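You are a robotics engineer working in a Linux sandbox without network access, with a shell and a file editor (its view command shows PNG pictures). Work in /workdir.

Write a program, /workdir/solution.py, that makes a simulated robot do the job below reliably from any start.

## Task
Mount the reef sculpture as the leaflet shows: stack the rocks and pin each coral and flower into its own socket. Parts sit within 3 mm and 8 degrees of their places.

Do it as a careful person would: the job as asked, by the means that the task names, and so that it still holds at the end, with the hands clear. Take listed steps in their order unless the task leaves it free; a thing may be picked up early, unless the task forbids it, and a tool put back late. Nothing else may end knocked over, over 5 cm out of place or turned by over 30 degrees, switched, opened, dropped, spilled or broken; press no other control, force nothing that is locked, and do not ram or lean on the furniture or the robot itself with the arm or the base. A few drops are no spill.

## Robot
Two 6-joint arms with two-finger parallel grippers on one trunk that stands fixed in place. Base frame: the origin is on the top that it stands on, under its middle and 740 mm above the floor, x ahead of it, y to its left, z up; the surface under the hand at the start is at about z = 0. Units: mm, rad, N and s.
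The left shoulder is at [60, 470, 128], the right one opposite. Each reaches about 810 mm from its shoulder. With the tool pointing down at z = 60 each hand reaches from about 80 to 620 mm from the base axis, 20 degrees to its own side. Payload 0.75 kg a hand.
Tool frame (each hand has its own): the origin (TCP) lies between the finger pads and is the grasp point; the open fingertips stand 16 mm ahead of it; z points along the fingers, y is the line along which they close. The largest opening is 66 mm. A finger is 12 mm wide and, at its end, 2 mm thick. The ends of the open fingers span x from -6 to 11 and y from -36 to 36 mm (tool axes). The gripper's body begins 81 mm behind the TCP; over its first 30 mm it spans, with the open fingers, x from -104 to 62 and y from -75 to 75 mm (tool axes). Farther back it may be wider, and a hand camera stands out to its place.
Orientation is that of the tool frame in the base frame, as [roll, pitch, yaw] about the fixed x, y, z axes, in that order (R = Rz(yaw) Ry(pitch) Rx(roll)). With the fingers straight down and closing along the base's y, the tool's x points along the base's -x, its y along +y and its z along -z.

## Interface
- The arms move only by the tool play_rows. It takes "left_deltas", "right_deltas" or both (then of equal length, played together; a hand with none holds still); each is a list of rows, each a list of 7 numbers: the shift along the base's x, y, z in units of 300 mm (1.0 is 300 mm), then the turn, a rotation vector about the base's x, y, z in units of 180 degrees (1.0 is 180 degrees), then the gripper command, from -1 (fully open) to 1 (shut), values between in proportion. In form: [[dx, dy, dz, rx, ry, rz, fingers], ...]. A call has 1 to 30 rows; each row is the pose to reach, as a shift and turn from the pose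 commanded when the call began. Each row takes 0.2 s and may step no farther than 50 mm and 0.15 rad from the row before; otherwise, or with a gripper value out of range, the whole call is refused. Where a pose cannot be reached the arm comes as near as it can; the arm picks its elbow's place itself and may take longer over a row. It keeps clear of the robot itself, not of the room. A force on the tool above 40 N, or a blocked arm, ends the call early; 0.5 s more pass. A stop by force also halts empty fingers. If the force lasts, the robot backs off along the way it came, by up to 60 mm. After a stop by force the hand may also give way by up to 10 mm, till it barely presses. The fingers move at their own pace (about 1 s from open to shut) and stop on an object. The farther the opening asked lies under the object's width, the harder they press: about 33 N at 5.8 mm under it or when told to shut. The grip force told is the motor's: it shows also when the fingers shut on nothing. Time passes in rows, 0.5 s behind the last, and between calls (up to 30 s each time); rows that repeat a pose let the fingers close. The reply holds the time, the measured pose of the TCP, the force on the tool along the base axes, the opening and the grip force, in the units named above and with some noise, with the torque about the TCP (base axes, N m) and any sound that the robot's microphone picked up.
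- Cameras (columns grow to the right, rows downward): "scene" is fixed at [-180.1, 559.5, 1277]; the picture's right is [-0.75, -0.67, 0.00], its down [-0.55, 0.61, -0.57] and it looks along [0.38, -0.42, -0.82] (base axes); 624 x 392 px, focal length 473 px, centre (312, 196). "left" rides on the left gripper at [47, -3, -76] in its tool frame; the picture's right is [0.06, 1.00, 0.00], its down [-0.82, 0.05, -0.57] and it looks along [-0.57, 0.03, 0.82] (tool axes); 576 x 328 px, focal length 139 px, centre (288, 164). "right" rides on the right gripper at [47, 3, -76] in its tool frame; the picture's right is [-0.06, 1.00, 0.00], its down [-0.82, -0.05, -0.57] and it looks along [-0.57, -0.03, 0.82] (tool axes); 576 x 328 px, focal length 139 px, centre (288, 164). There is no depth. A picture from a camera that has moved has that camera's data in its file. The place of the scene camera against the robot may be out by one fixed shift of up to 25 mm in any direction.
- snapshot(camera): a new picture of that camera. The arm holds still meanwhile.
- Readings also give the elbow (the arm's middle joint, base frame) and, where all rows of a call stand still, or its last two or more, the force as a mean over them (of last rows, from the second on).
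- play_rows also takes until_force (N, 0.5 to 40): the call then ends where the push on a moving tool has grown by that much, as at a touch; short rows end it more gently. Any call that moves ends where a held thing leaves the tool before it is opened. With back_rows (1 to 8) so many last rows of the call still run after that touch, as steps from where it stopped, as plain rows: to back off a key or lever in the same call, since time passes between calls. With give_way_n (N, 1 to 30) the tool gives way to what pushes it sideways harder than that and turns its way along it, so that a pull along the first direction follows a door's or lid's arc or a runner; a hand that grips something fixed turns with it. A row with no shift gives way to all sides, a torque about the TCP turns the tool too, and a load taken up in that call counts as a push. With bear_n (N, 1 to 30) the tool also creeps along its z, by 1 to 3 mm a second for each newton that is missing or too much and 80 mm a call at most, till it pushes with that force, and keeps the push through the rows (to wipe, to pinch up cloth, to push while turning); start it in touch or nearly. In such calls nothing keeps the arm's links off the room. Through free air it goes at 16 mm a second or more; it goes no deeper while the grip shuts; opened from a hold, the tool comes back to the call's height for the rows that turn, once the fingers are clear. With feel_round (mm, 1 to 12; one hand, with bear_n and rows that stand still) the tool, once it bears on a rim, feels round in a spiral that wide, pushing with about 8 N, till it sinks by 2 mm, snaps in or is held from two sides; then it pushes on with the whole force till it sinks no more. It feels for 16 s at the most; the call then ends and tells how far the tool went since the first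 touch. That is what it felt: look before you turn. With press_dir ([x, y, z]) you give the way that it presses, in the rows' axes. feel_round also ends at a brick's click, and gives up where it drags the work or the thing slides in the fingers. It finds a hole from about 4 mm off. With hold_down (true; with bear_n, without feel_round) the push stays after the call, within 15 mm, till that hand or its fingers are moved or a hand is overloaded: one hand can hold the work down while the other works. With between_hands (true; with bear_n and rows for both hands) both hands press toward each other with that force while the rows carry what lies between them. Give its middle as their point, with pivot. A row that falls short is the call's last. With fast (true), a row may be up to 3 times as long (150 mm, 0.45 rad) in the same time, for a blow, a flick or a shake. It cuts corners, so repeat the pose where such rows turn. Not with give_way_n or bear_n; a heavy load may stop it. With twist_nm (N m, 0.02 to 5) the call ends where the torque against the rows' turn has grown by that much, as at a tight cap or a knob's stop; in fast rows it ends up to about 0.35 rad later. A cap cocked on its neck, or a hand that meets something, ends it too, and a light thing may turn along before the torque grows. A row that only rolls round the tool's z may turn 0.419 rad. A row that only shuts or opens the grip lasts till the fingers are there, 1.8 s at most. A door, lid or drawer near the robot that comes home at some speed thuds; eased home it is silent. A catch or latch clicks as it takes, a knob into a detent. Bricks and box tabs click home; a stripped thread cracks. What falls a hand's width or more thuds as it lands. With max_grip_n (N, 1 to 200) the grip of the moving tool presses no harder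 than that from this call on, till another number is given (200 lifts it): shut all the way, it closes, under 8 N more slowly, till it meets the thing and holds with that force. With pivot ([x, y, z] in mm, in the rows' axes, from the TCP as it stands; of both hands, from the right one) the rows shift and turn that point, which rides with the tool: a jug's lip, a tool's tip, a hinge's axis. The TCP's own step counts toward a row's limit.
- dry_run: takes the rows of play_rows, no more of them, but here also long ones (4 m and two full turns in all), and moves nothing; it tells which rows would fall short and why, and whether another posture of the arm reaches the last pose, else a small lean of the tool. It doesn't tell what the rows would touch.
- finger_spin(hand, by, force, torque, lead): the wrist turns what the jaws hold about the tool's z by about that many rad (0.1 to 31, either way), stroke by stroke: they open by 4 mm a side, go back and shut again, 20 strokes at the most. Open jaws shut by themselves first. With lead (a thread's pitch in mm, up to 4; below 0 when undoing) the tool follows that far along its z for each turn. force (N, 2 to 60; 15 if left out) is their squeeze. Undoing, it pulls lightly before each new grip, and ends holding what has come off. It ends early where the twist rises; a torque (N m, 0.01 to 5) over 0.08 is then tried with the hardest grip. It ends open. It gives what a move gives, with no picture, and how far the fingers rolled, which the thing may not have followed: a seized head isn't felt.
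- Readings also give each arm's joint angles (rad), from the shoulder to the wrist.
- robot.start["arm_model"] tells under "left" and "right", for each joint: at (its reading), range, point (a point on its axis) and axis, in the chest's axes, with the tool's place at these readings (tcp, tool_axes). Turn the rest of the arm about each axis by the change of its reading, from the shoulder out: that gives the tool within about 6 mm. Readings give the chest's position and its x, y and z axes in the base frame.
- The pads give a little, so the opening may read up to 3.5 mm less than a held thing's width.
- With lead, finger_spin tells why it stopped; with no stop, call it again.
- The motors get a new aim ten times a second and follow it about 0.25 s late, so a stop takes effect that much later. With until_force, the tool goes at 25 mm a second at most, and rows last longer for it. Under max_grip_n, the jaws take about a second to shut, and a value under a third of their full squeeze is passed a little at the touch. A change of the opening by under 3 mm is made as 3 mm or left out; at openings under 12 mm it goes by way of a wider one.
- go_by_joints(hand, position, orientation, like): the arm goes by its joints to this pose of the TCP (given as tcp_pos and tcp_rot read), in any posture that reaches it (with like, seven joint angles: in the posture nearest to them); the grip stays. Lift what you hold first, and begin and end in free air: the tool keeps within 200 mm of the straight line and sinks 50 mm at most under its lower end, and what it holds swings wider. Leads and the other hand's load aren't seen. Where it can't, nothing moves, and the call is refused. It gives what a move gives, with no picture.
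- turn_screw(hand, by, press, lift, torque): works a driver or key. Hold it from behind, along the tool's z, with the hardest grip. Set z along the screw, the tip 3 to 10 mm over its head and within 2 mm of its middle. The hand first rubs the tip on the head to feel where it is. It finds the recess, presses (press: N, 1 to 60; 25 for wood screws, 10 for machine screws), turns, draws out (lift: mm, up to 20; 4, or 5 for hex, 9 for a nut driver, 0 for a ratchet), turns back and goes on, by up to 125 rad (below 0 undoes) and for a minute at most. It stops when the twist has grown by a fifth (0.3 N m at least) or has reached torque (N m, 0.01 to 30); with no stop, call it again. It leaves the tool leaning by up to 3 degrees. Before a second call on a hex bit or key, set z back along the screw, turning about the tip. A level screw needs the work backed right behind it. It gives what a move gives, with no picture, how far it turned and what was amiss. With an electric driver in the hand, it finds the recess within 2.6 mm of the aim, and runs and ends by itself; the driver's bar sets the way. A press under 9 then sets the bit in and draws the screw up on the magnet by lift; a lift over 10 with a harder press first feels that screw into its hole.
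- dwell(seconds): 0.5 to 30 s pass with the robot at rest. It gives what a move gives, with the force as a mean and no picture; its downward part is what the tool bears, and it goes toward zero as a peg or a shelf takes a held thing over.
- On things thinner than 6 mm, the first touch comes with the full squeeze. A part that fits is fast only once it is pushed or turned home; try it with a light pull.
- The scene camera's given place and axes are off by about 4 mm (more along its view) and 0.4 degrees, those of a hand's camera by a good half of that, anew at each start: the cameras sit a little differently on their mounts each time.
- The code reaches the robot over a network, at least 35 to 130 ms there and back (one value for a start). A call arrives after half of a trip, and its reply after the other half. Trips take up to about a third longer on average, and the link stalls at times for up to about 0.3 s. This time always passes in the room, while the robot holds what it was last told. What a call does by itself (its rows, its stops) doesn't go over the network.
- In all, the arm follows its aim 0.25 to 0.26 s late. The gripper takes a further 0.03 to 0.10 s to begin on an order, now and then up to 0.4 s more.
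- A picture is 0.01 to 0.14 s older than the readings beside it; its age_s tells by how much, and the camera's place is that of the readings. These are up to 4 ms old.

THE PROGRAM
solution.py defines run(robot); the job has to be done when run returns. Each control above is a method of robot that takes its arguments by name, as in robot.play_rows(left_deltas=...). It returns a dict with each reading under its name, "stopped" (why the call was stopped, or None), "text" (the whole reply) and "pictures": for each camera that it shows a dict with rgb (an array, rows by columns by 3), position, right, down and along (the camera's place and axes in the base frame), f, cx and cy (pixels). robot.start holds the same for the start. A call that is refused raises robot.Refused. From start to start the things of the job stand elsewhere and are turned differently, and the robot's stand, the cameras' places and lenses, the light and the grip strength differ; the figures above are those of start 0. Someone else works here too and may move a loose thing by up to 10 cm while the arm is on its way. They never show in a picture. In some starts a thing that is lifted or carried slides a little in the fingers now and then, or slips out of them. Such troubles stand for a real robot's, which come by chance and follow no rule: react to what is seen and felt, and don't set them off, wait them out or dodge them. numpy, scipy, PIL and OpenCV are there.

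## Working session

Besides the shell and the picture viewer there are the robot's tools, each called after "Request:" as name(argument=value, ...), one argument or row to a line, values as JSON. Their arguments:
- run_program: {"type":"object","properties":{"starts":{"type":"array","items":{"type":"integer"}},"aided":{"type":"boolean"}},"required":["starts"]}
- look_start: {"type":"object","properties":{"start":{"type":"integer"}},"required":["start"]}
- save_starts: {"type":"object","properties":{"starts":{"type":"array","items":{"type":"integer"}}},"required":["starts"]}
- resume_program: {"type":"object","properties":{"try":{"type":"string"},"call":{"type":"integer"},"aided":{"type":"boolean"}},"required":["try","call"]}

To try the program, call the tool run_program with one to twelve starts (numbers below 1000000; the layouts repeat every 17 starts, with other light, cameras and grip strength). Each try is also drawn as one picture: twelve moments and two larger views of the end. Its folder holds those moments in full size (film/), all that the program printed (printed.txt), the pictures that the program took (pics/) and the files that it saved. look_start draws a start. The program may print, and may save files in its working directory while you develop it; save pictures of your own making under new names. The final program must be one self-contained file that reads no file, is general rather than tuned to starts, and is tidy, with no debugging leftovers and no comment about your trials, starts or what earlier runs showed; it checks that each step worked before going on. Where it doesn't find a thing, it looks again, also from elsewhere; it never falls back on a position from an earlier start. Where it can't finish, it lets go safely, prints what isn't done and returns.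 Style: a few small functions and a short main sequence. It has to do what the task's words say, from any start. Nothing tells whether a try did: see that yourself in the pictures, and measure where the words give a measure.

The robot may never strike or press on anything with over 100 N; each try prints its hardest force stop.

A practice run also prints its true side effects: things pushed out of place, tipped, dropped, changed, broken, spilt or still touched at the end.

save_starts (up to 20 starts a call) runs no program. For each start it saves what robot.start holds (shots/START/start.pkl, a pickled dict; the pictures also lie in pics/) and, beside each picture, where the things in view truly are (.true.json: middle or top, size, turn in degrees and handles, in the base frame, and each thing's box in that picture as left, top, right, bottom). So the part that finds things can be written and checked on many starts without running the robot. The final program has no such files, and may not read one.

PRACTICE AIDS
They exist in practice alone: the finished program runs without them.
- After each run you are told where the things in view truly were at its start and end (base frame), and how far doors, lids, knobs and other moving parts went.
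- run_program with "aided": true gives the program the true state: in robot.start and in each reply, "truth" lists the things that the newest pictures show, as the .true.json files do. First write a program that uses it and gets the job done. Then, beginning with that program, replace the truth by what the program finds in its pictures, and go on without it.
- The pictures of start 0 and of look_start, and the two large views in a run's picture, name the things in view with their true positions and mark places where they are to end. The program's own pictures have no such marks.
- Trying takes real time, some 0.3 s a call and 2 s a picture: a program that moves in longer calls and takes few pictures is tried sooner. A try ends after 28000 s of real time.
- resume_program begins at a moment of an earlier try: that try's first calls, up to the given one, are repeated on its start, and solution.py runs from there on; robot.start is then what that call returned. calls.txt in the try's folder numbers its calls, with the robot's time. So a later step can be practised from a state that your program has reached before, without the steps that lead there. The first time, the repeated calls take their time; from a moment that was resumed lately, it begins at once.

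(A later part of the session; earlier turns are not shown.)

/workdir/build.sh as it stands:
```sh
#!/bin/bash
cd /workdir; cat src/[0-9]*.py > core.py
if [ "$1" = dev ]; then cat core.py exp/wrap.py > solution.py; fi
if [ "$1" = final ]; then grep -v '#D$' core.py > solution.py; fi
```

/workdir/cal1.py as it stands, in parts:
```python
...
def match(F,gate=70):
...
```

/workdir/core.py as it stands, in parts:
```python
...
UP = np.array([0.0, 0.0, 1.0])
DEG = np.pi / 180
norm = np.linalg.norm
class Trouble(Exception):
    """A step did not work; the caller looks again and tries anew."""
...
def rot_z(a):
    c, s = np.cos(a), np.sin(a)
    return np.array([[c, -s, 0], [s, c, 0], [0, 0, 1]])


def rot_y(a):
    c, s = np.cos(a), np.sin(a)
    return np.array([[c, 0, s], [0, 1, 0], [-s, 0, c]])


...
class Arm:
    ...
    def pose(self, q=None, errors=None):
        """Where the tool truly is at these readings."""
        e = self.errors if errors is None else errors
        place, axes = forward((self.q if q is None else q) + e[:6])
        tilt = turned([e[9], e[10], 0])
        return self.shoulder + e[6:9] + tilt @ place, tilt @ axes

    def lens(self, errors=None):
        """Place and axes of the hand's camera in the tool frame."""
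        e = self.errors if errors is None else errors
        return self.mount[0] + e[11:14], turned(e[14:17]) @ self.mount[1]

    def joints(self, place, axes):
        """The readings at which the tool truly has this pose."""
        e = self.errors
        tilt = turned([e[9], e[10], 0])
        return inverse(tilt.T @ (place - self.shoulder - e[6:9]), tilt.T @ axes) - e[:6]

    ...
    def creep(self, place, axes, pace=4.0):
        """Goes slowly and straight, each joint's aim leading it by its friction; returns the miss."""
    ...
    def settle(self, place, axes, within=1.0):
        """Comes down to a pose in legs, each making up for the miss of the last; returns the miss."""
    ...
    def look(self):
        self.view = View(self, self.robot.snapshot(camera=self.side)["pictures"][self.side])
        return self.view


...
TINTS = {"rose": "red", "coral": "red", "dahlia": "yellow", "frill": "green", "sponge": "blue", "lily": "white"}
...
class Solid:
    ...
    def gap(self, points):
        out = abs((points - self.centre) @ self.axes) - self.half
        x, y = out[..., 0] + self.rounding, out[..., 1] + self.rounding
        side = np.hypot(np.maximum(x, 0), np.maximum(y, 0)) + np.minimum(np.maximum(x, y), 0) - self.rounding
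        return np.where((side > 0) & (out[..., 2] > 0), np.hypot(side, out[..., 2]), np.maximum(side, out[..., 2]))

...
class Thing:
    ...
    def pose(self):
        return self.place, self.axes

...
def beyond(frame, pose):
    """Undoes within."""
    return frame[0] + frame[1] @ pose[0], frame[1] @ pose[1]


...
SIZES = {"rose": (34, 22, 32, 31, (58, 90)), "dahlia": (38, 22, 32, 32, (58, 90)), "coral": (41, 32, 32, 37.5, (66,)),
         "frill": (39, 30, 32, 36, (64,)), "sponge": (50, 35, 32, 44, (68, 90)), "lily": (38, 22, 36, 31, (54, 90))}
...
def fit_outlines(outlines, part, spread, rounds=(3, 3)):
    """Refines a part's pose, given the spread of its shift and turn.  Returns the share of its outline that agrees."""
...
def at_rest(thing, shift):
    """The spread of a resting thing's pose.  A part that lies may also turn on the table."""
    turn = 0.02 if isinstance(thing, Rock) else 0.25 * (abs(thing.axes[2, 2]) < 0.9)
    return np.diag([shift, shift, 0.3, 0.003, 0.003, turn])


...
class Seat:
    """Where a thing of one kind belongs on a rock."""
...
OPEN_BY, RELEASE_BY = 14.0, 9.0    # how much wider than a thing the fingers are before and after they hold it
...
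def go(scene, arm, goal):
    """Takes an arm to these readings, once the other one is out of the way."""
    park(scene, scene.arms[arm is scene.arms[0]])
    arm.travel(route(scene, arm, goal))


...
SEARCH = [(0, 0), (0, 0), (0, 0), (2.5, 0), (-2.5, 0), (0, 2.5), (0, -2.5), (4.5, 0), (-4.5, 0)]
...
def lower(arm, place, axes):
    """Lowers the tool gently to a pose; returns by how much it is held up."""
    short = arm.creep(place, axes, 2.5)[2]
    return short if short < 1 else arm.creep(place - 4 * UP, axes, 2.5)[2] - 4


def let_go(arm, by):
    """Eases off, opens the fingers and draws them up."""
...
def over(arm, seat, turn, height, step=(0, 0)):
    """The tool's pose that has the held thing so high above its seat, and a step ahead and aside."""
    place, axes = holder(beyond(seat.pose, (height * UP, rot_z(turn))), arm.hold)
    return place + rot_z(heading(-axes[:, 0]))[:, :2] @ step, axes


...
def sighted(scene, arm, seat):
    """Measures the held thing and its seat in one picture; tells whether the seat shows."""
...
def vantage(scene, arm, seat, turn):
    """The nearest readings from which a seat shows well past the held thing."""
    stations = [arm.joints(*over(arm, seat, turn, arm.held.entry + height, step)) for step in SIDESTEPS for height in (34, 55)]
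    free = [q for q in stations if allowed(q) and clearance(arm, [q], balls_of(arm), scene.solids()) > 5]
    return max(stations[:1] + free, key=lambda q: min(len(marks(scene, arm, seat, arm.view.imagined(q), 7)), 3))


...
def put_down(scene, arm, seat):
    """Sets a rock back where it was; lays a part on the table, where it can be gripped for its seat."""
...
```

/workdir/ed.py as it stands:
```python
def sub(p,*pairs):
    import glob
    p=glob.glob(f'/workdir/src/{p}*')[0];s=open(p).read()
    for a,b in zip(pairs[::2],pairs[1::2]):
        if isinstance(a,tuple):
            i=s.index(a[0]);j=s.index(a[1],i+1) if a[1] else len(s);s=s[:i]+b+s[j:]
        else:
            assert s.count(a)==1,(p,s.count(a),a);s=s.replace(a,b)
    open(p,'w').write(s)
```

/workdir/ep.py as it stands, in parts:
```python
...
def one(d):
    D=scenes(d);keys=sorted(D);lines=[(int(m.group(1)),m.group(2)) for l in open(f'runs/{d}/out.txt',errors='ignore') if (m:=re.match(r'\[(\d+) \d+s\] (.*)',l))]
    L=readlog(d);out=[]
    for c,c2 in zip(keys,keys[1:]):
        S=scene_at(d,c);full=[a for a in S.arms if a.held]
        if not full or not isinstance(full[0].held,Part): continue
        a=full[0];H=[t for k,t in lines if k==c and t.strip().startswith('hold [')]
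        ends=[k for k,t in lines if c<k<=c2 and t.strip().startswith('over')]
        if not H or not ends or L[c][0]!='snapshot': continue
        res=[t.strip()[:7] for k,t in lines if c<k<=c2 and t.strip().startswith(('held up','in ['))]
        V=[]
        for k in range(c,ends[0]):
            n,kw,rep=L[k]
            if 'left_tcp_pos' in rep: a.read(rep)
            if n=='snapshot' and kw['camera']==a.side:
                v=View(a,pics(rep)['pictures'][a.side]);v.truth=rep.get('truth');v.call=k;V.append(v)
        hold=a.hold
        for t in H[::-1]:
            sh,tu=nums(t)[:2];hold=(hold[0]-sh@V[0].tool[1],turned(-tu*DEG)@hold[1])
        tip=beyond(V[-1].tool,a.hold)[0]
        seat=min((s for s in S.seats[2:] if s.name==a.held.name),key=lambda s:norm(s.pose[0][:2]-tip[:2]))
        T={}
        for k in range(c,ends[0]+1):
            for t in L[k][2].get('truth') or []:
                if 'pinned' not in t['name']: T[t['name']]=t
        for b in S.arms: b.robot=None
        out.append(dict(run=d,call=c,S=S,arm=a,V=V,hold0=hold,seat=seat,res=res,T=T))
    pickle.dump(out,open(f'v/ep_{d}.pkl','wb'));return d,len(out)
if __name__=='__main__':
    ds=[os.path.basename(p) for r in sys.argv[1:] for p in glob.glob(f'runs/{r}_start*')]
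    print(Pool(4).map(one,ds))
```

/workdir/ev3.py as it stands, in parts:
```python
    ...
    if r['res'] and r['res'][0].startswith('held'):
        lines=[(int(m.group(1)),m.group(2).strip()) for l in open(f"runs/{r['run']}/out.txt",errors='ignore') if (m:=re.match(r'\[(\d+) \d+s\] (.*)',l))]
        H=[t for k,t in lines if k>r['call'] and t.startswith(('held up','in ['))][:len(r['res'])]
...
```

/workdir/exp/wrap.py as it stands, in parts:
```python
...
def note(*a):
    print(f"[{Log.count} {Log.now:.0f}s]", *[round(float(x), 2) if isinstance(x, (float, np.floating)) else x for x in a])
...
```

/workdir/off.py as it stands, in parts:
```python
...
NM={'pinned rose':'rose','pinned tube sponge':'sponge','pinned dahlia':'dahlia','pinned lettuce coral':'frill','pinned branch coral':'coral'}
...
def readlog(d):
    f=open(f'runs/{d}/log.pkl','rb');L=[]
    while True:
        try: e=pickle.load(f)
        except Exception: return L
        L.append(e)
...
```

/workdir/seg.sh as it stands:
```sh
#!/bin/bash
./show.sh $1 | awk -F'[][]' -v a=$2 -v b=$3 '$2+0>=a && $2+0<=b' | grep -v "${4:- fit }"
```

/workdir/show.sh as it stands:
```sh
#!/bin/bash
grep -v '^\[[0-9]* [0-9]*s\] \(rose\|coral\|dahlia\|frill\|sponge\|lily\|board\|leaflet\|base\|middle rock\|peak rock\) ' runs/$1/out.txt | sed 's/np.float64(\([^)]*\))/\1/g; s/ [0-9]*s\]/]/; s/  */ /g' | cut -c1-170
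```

View /workdir/v/a.png

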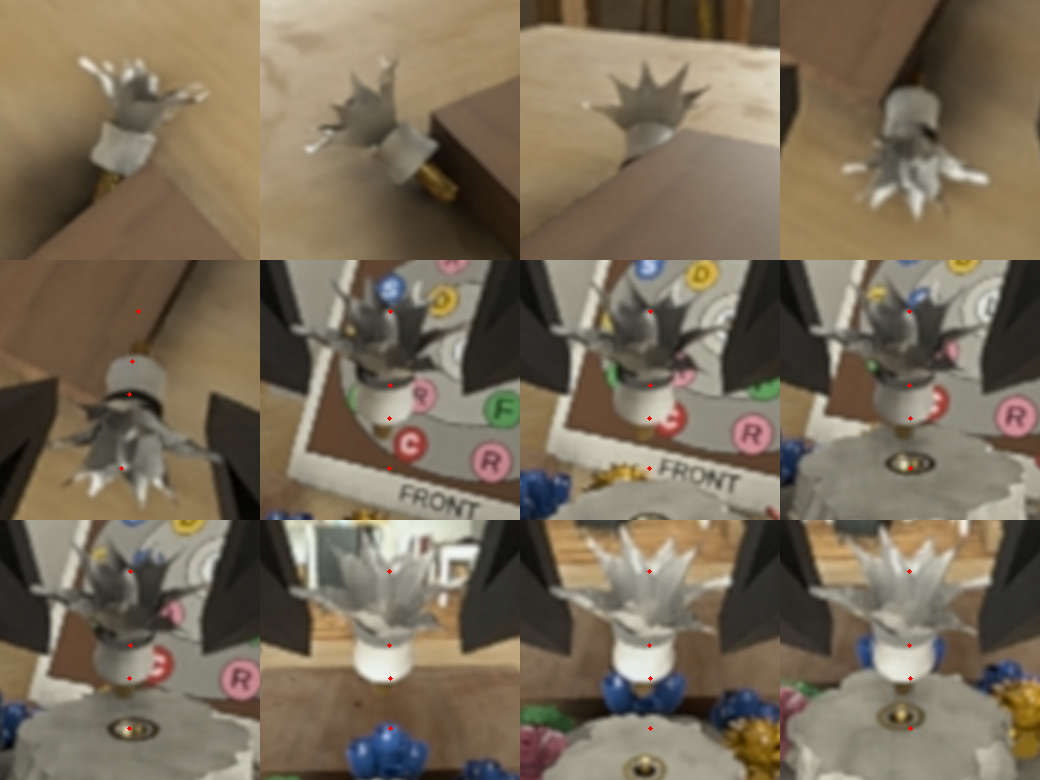

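```bash
cd /workdir; export OMP_NUM_THREADS=1 OPENBLAS_NUM_THREADS=1; cat > i1.py <<'E'
from off import *
import re,glob
for d in sorted(os.path.basename(p) for r in sys.argv[1:] for p in glob.glob(f'runs/{r}_start*')):
    lines=[(int(m.group(1)),re.sub(r'np.float64\(([^)]*)\)',r'\1',m.group(2).strip())) for l in open(f"runs/{d}/out.txt",errors='ignore') if (m:=re.match(r'\[(\d+) \d+s\] (.*)',l))]
    L=None
    for i,(k,t) in enumerate(lines):
        m=re.match(r'examined (\w+) True \[(.*)\] (\d+) (-?\d+)',t)
        if not m or m.group(1) not in TINTS: continue
        name,tilt=m.group(1),int(m.group(3))
        tr=[x for kk,x in lines[max(i-8,0):i] if kk==k and x.startswith(name+' [(')]
        if not tr: continue
        T=eval(tr[0][len(name):]);gap=[T[0][0]-a for a,b in T if abs(b-T[0][1])>10]
        if tilt==90 or (gap and gap[0]<0.04 and tilt>10):
            L=L or readlog(d);p=np.array(m.group(2).split(),float);ax=rot_z(int(m.group(4))*DEG)@rot_y(tilt*DEG)@UP;c=p+ax*SIZES[name][0]/2
            z=[t_['centre'][2] for e in L[k-5:k+1] for t_ in e[2].get('truth') or [] if NM.get(t_['name'])==name and norm(t_['centre'][:2]-c[:2])<20]
            H=[x for kk,x in lines[i:i+14] if x.startswith('hold')][:1]
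            print(d,k,name,tilt,T,'est z',round(c[2]),'true',z[-1:],H)
E
python3 i1.py 021 022 023 | cut -c1-190
```

```text
021_start10 530 sponge 68 [(0.81, 68), (0.8, 90), (0.77, 90), (0.76, 90)] est z 13 true [12.0] ['hold [-0.7  1.1 -3.6] [ 0.  -2.8 -1. ] 31.4']
021_start10 557 sponge 68 [(0.78, 68), (0.75, 90), (0.75, 68), (0.71, 90)] est z 12 true [11.0] ['hold [-0.5  2.2  0.5] [ 0.1  2.1 -0. ] 31.4']
021_start10 617 dahlia 90 [(0.82, 90), (0.74, 58), (0.73, 58), (0.73, 90)] est z 16 true [] ['hold [ 1.6 -0.2 -3. ] [ 0.5 -3.4 -0.8] 31.4']
021_start12 753 sponge 68 [(0.77, 68), (0.77, 68), (0.76, 68), (0.76, 90)] est z 12 true [12.0] ['hold [ 1.5  0.1 -0.6] [-1.   0.3  0.6] 31.5']
021_start14 426 sponge 90 [(0.69, 90), (0.65, 68), (0.65, 68), (0.64, 68)] est z 16 true [11.0] ['hold [-0.6  0.5 -7.3] [-0.5 -8.1  0.7] 31.8']
021_start16 766 lily 54 [(0.42, 54), (0.41, 90), (0.41, 54), (0.4, 54)] est z 14 true [] ['hold not seen']
021_start3 216 rose 90 [(0.6, 90), (0.6, 90), (0.6, 58), (0.59, 58)] est z 16 true [11.0] ['hold [-0.3 -1.3 -1.4] [-0.2 -5.9  0.2] 33.0']
022_start17 412 dahlia 90 [(0.83, 90), (0.76, 58), (0.75, 58), (0.74, 180)] est z 16 true [16.0] ['hold [-0.4  1.2  1.3] [ 0.3 -0.2 -0.4] 31.6']
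022_start24 465 dahlia 90 [(0.79, 90), (0.74, 58), (0.7, 180), (0.7, 58)] est z 16 true [16.0] ['hold [0.8 0.4 1.8] [-0.3 -0.1  0.4] 31.5']
022_start26 831 lily 54 [(0.7, 54), (0.67, 90), (0.61, 54), (0.58, 54)] est z 13 true [] ['hold [-0.4 -0.2  2.8] [ 0.2  1.5 -0.2] 37.8']
022_start27 624 dahlia 180 [(0.7, 180), (0.69, 58), (0.69, 58), (0.69, 58)] est z 19 true [19.0] ['hold [0.5 0.5 3. ] [-0.   0.3 -0. ] 31.5']
022_start27 651 dahlia 90 [(0.8, 90), (0.71, 58), (0.7, 58), (0.69, 58)] est z 16 true [17.0] ['hold [ 0.4 -0.2 -3.5] [ 0.4 -2.7 -0.5] 31.6']
022_start27 1104 sponge 68 [(0.85, 68), (0.84, 90), (0.78, 68), (0.76, 68)] est z 12 true [11.0] ['hold [-1.3  1.8  0.6] [ 0.1 -2.4  0.5] 31.6']
022_start31 421 sponge 68 [(0.78, 68), (0.76, 90), (0.73, 90), (0.68, 68)] est z 12 true [11.0] ['hold [-0.1  1.5 -1.2] [-1.1  0.7  1. ] 31.5']
023_start34 355 dahlia 90 [(0.83, 90), (0.74, 58), (0.74, 58), (0.7, 58)] est z 16 true [16.0] ['hold [0.2 0.6 1.6] [-0.2 -0.2  0.3] 31.7']
023_start41 380 dahlia 90 [(0.8, 90), (0.75, 58), (0.7, 180), (0.7, 58)] est z 16 true [16.0] ['hold not seen']
023_start43 863 lily 90 [(0.58, 90), (0.57, 54), (0.55, 54), (0.54, 90)] est z 17 true [] ['hold not seen']
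023_start44 390 dahlia 90 [(0.81, 90), (0.72, 58), (0.72, 58), (0.71, 58)] est z 16 true [16.0] ['hold [ 1.  -2.2 -1.5] [ 0.3 -3.7 -0.5] 31.9']
```

```bash
cd /workdir; export OMP_NUM_THREADS=1 OPENBLAS_NUM_THREADS=1; for s in 35 37 39 44 45 50; do echo "== $s"; ./show.sh 023_start$s | awk '/=====/{h=$0} /grip .* score/{g=$0} /held up/{if(h){print h; print g; h=""; f=1} print; next} /\] +in \[/{if(f)print; f=0}' | cut -c1-120; done; grep -ac "hold not seen" runs/023*/out.txt | tr '\n' ' '
```

```text
== 35
[215] ===== frill base [ 85.6 -34.3 -13. ]
[221] grip frill right score -0.59 pick 5.95 hold -15.0 46.0
[247] held up [ 2.1 2.4 -0.9] [-1.4 -1.4 -0.9]
[257] in [2.3 0.2 0.1]
== 37
[491] ===== rose base [-85.6 -34.3 -13. ]
[497] grip rose right score 9.04 pick 7.04 hold 36.0 46.0
[519] held up [ 0.9 1.2 -2. ] [ 1.1 0.6 -2. ]
[529] held up [1. 2. 0.3] [ 0.8 -0.1 -1.7]
[538] held up [ 0.6 1.8 -1.6] [ 2.8 1.4 -3.3]
[547] held up [1. 3.9 2.5] [ 0.1 -1.7 -0.8]
[558] in [1.1 2.3 0.5]
== 39
[242] ===== frill base [ 85.6 -34.3 -13. ]
[249] grip frill right score 4.46 pick 7.47 hold 30.0 46.0
[271] held up [ 2.3 2.1 -1.1] [-1.3 -0.4 -1.1]
[282] held up [-0.1 1.1 -2.7] [ 0.2 2.5 -3.8]
[291] held up [-1.2 1.9 0. ] [ 0.9 2. -3.8]
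[300] held up [2. 2.8 2.3] [-1.2 -0.4 -1.4]
[311] held up [-0.3 2.9 -1.6] [ 0.3 1.3 -3.1]
[320] in [ 0.9 -1. -1.3]
[787] ===== rose middle rock [ 0. -64.1 -13. ]
[793] grip rose right score 8.65 pick 7.22 hold 21.0 46.0
[817] held up [ 0.8 1.2 -2.2] [ 0.3 0.4 -2.2]
[828] in [-0.5 -0.9 2.8]
[945] ===== lily peak rock [ 0. 0. -13.]
[951] grip lily left score 9.51 pick 7.29 hold 36.0 50.0
[973] held up [ 1.4 -1.1 -1.6] [ 0.2 -0.6 -1.6]
[983] in [ 1. -0.5 -0.6]
== 44
[176] ===== rose base [ 85.6 34.3 -13. ]
[183] grip rose right score 6.81 pick 7.71 hold 12.0 46.0
[207] held up [ 2.1 3.1 -0.9] [-0.7 -1.8 -0.9]
[218] in [0.8 0.7 0.7]
== 45
[747] ===== lily peak rock [ 0. 0. -13.]
[753] grip lily right score 9.23 pick 7.1 hold 30.0 50.0
[776] held up [ 0.5 0.9 -1.7] [ 0.4 0.7 -1.7]
[786] in [-0.3 -0.1 0.5]
== 50
[274] ===== coral base [ 52.9 -90. -13. ]
[280] grip coral right score -0.91 pick 5.0 hold -15.0 46.0
[302] held up [0.6 0.1 1.1] [-0.5 0.1 1.1]
[311] held up [ 1.5 0.1 -0. ] [-1. 0.1 1. ]
[322] in [-0.5 -1. 0.7]
runs/023_start34/out.txt:0 runs/023_start35/out.txt:0 runs/023_start37/out.txt:0 runs/023_start39/out.txt:0 runs/023_start40/out.txt:3 runs/023_start41/out.txt:3 runs/023_start43/out.txt:12 runs/023_start44/out.txt:0 runs/023_start45/out.txt:0 runs/023_start46/out.txt:0 runs/023_start47/out.txt:0 runs/023_start50/out.txt:2 
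```

```bash
cd /workdir; export OMP_NUM_THREADS=1 OPENBLAS_NUM_THREADS=1; ./seg.sh 023_start39 565 579 XXX| cut -c1-130; echo; ./seg.sh 023_start41 718 732 XXX| cut -c1-130; echo;  ./seg.sh 023_start43 583 595 XXX| cut -c1-130; echo; ./seg.sh 023_start44 656 670 XXX| cut -c1-130; cat mv.py; ./seg.sh 023_start41 380 420 XXX | cut -c1-120; grep -a -B2 "hold not" runs/023_start40/out.txt runs/023_start50/out.txt | cut -c1-130
```

```text
[568] in [-0.2 0.1 -0.3]
[572] fit rose 0.87 [-0.8 -0.1 1.8] [ 2.9 -0.4 0. ]
[572] seated rose True [-1. -1.4 1.7]
[572] ===== coral base [-85.6 34.3 -13. ]
[579] coral [(0.0, 0)]
[579] examined coral False [349.6 548.4 0.4] 0 97
[579] TROUBLE the coral is not where it was

[720] in [-0.5 0.5 1.3]
[724] fit rose 0.92 [-2. -0.5 2.2] [-2.4 2. 0. ]
[724] seated rose True [-1.1 0.6 2.2]
[724] ===== frill middle rock [-43.8 -35.8 -13. ]
[730] frill [(0.74, 0)]
[730] examined frill True [ 319.4 -539.7 -0. ] 0 -110
[730] grip frill right score 9.31 pick 7.15 hold 30.0 46.0
[732] fit frill 0.53 [ 0.2 -0.2 0. ] [ 0. 0. -0.]
[732] fit frill 0.0 [ 3.8 -0.2 -0.2] [ 0. 0. -0.]
[732] TROUBLE the frill is not where it was

[583] in [ 0.5 -0.6 0.8]
[587] fit dahlia 0.7 [3.7 2.6 0.5] [ 2.3 -2.9 0. ]
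[587] seated dahlia True [2.3 1.5 0.4]
[587] ===== rose middle rock [ 0. -64.1 -13. ]
[593] rose [(0.78, 0), (0.57, 90), (0.57, 90), (0.54, 90)]
[593] examined rose True [ 434.1 -477.3 0.4] 0 -92
[593] grip rose right score 9.1 pick 6.96 hold 30.0 46.0
[595] fit rose 0.58 [ 0.2 -0. 0.3] [ 0. -0. -0.]
[595] fit rose 0.0 [ 2.7 -0. -0.2] [-0. 0. -0.]
[595] TROUBLE the rose is not where it was

[658] in [ 0.5 -0.3 -1.2]
[662] fit dahlia 0.85 [ 0.9 -1. 1.7] [-0.4 -1. 0. ]
[662] seated dahlia True [ 0.5 -0.8 1.6]
[662] ===== rose middle rock [ 0. -64.1 -13. ]
[668] rose [(0.82, 0), (0.54, 58), (0.54, 58), (0.54, 58)]
[668] examined rose True [ 249.3 -557.6 0.3] 0 -112
[668] grip rose right score 9.27 pick 7.1 hold 30.0 46.0
[670] fit rose 0.54 [ 0. -0. -0.] [ 0. 0.1 -0. ]
[670] fit rose 0.0 [ 2.8 -0.2 -0.2] [ 0. 0. -0.]
[670] TROUBLE the rose is not where it was
from off import *
# jumps of loose things in the truth, with the hands' state
d,name,lo,hi=sys.argv[1],sys.argv[2],int(sys.argv[3]),int(sys.argv[4]);f=open(f'runs/{d}/log.pkl','rb');seen=[]
for k in range(hi+1):
    n,kw,r=pickle.load(f)
    for t in r.get('truth') or []:
        c=np.array(t['centre'])
        if name in t['name'] and all(norm(c-s)>2.5 for s in seen):
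            seen.append(c)
            if k>=lo: print(k,c.round().astype(int).tolist(),end='; ')
print()
[380] dahlia [(0.8, 90), (0.75, 58), (0.7, 180), (0.7, 58)]
[380] examined dahlia True [187.6 64.2 16. ] 90 -120
[380] grip dahlia left score 7.33 pick 5.58 hold 50.0 46.0
[382] fit dahlia 0.81 [-0.1 0.1 -0.3] [ 0.5 -0.1 -0. ]
[382] fit dahlia 0.85 [0. 0.2 0. ] [ 0. -0. 0.]
[389] at grip [-0.3 -0.8 -0.4]
[393] fit dahlia 0.0 [0. 0. 0.] [0. 0. 0.]
[393] hold not seen
[393] seat plan 5.75 (4.363323129985824, 0.0)
[395] fit dahlia 0.81 [-0.3 0.1 -0.8] [ 0.1 0.8 -0. ]
[395] hold [ 0.2 0.2 -0.8] [-0. 0.8 0.1] 31.5
[395] ring 1 1 [ 0.3 0.1 -0. ]
[399] fit dahlia 0.8 [-0.2 0.1 -0.9] [-0. 0.4 0. ]
[399] hold [ 0.2 0.1 -0.9] [ 0. 0.4 -0. ] 31.5
[399] ring 1 1 [-0.3 -0.2 0. ]
[402] over (0, 0) [-0.5 0.6 16.4]
[405] in [-0.1 -0. 0.9]
[409] fit dahlia 0.85 [ 1.2 -0.4 -0.6] [-0.7 -1. -0. ]
[409] seated dahlia True [ 0.7 -0.1 -0.6]
[409] ===== frill base [-52.9 90. -13. ]
[415] frill [(0.82, 0), (0.64, 180), (0.63, 64), (0.62, 64)]
[415] examined frill True [241.8 259.6 6.3] 0 -159
[415] grip frill left score 9.01 pick 7.2 hold 30.0 46.0
[417] fit frill 0.82 [-0.1 -0.2 -0.3] [ 0. -0. 0.]
[417] fit frill 0.84 [-0.5 -0.1 -0. ] [ 0. -0. 0.]
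runs/023_start40/out.txt-[472 692s] seat plan 7.06 (np.float64(5.410520681182422), 0.0)
runs/023_start40/out.txt-[474 694s]       fit dahlia 0.0 [0. 0. 0.] [0. 0. 0.]
runs/023_start40/out.txt:[474 694s]       hold not seen
runs/023_start40/out.txt-[474 694s]       ring 1 1 [ 0.2 -0.   0. ]
runs/023_start40/out.txt-[478 698s]       fit dahlia 0.0 [0. 0. 0.] [0. 0. 0.]
runs/023_start40/out.txt:[478 698s]       hold not seen
--
runs/023_start40/out.txt-[851 1248s] seat plan 6.46 (np.float64(1.0471975511965976), 0.0)
runs/023_start40/out.txt-[853 1252s]       fit lily 0.0 [ 0.5 -1.3 -0.7] [-1. -1.  0.]
runs/023_start40/out.txt:[853 1252s]       hold not seen
--
runs/023_start50/out.txt-[223 337s] seat plan 5.83 (np.float64(3.839724354387525), 0.0)
runs/023_start50/out.txt-[225 342s]       fit rose 0.0 [0. 0. 0.] [0. 0. 0.]
runs/023_start50/out.txt:[225 342s]       hold not seen
runs/023_start50/out.txt-[225 342s]       ring 1 1 [-0.5 -0.3  0. ]
runs/023_start50/out.txt-[228 344s]       fit rose 0.0 [0. 0. 0.] [0. 0. 0.]
runs/023_start50/out.txt:[228 344s]       hold not seen
```

```bash
cd /workdir; export OMP_NUM_THREADS=1 OPENBLAS_NUM_THREADS=1; python3 - <<'E'
from ed import sub
sub('40',"""        return fit_outlines(outlines, part, at_rest(part, 5), rounds), part.pose
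""","""        level = abs(part.axes[2, 2]) < 0.1    # rarer than lying on the pin
        return fit_outlines(outlines, part, at_rest(part, 5), rounds) - 0.035 * level, part.pose
""")
sub('70',("def set_in","def put_down"),
'''def set_in(scene, arm, seat, turn, short):
    """Sights the seat past the held thing, feels the thing in and lets go.  Tells whether it went in at once."""
    def aim(height):
        place, axes = over(arm, goal, turn, height, step)
        return place + amends, axes

    def lowered_to(height):
        return height + lower(arm, *aim(height))

    thing, goal, amends = arm.held, Seat(seat.name, copy(seat.rock), seat.point), np.zeros(3)
    go(scene, arm, vantage(scene, arm, goal, turn))
    seen = sighted(scene, arm, goal) or scene.fresh
    above = arm.joints(*over(arm, goal, turn, thing.entry + 34))
    if abs(above - arm.q).max() > 0.04:
        go(scene, arm, above)
    for tries, step in enumerate(SEARCH):
        if seen:
            arm.settle(*aim(thing.entry + 17), 2.0)
        if not (seen := sighted(scene, arm, goal) or seen):
            raise Trouble(f"the place of the {seat.name} is not where it was")
        arm.settle(*aim(thing.entry + 4))
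        note("      over", step, arm.pose()[0] - aim(0)[0])  #D
        if lowered_to(thing.entry - 7) < thing.entry - 3 and lowered_to(short) < thing.entry - 5:
            note("      in", arm.pose()[0] - aim(short)[0])  #D
            thing.pose, miss = beyond(goal.pose, (0 * UP, rot_z(turn))), arm.pose()[0] - aim(short)[0]
            let_go(arm, RELEASE_BY)
            return not tries and norm(miss) < 3.5
        # The height of the touch tells what one picture cannot: how far along the line of sight the seat is.
        miss, sight = arm.pose()[0] - aim(thing.entry)[0], goal.pose[0] - beyond(arm.pose(), arm.lens())[0]
        amends = np.clip(miss[2] + amends[2], -4, 4) * sight / sight[2] - miss * [0.6, 0.6, 0]
        note("      held up", miss, amends)  #D
        arm.look()  #D
        arm.bias = np.zeros(3)
        arm.creep(arm.pose()[0] + 28 * UP, aim(0)[1])
    put_down(scene, arm, seat)
    raise Trouble(f"the {thing.name} does not go in")


''')
E
./build.sh dev; cp -r src old/src_024
```

```text
(no output)
```

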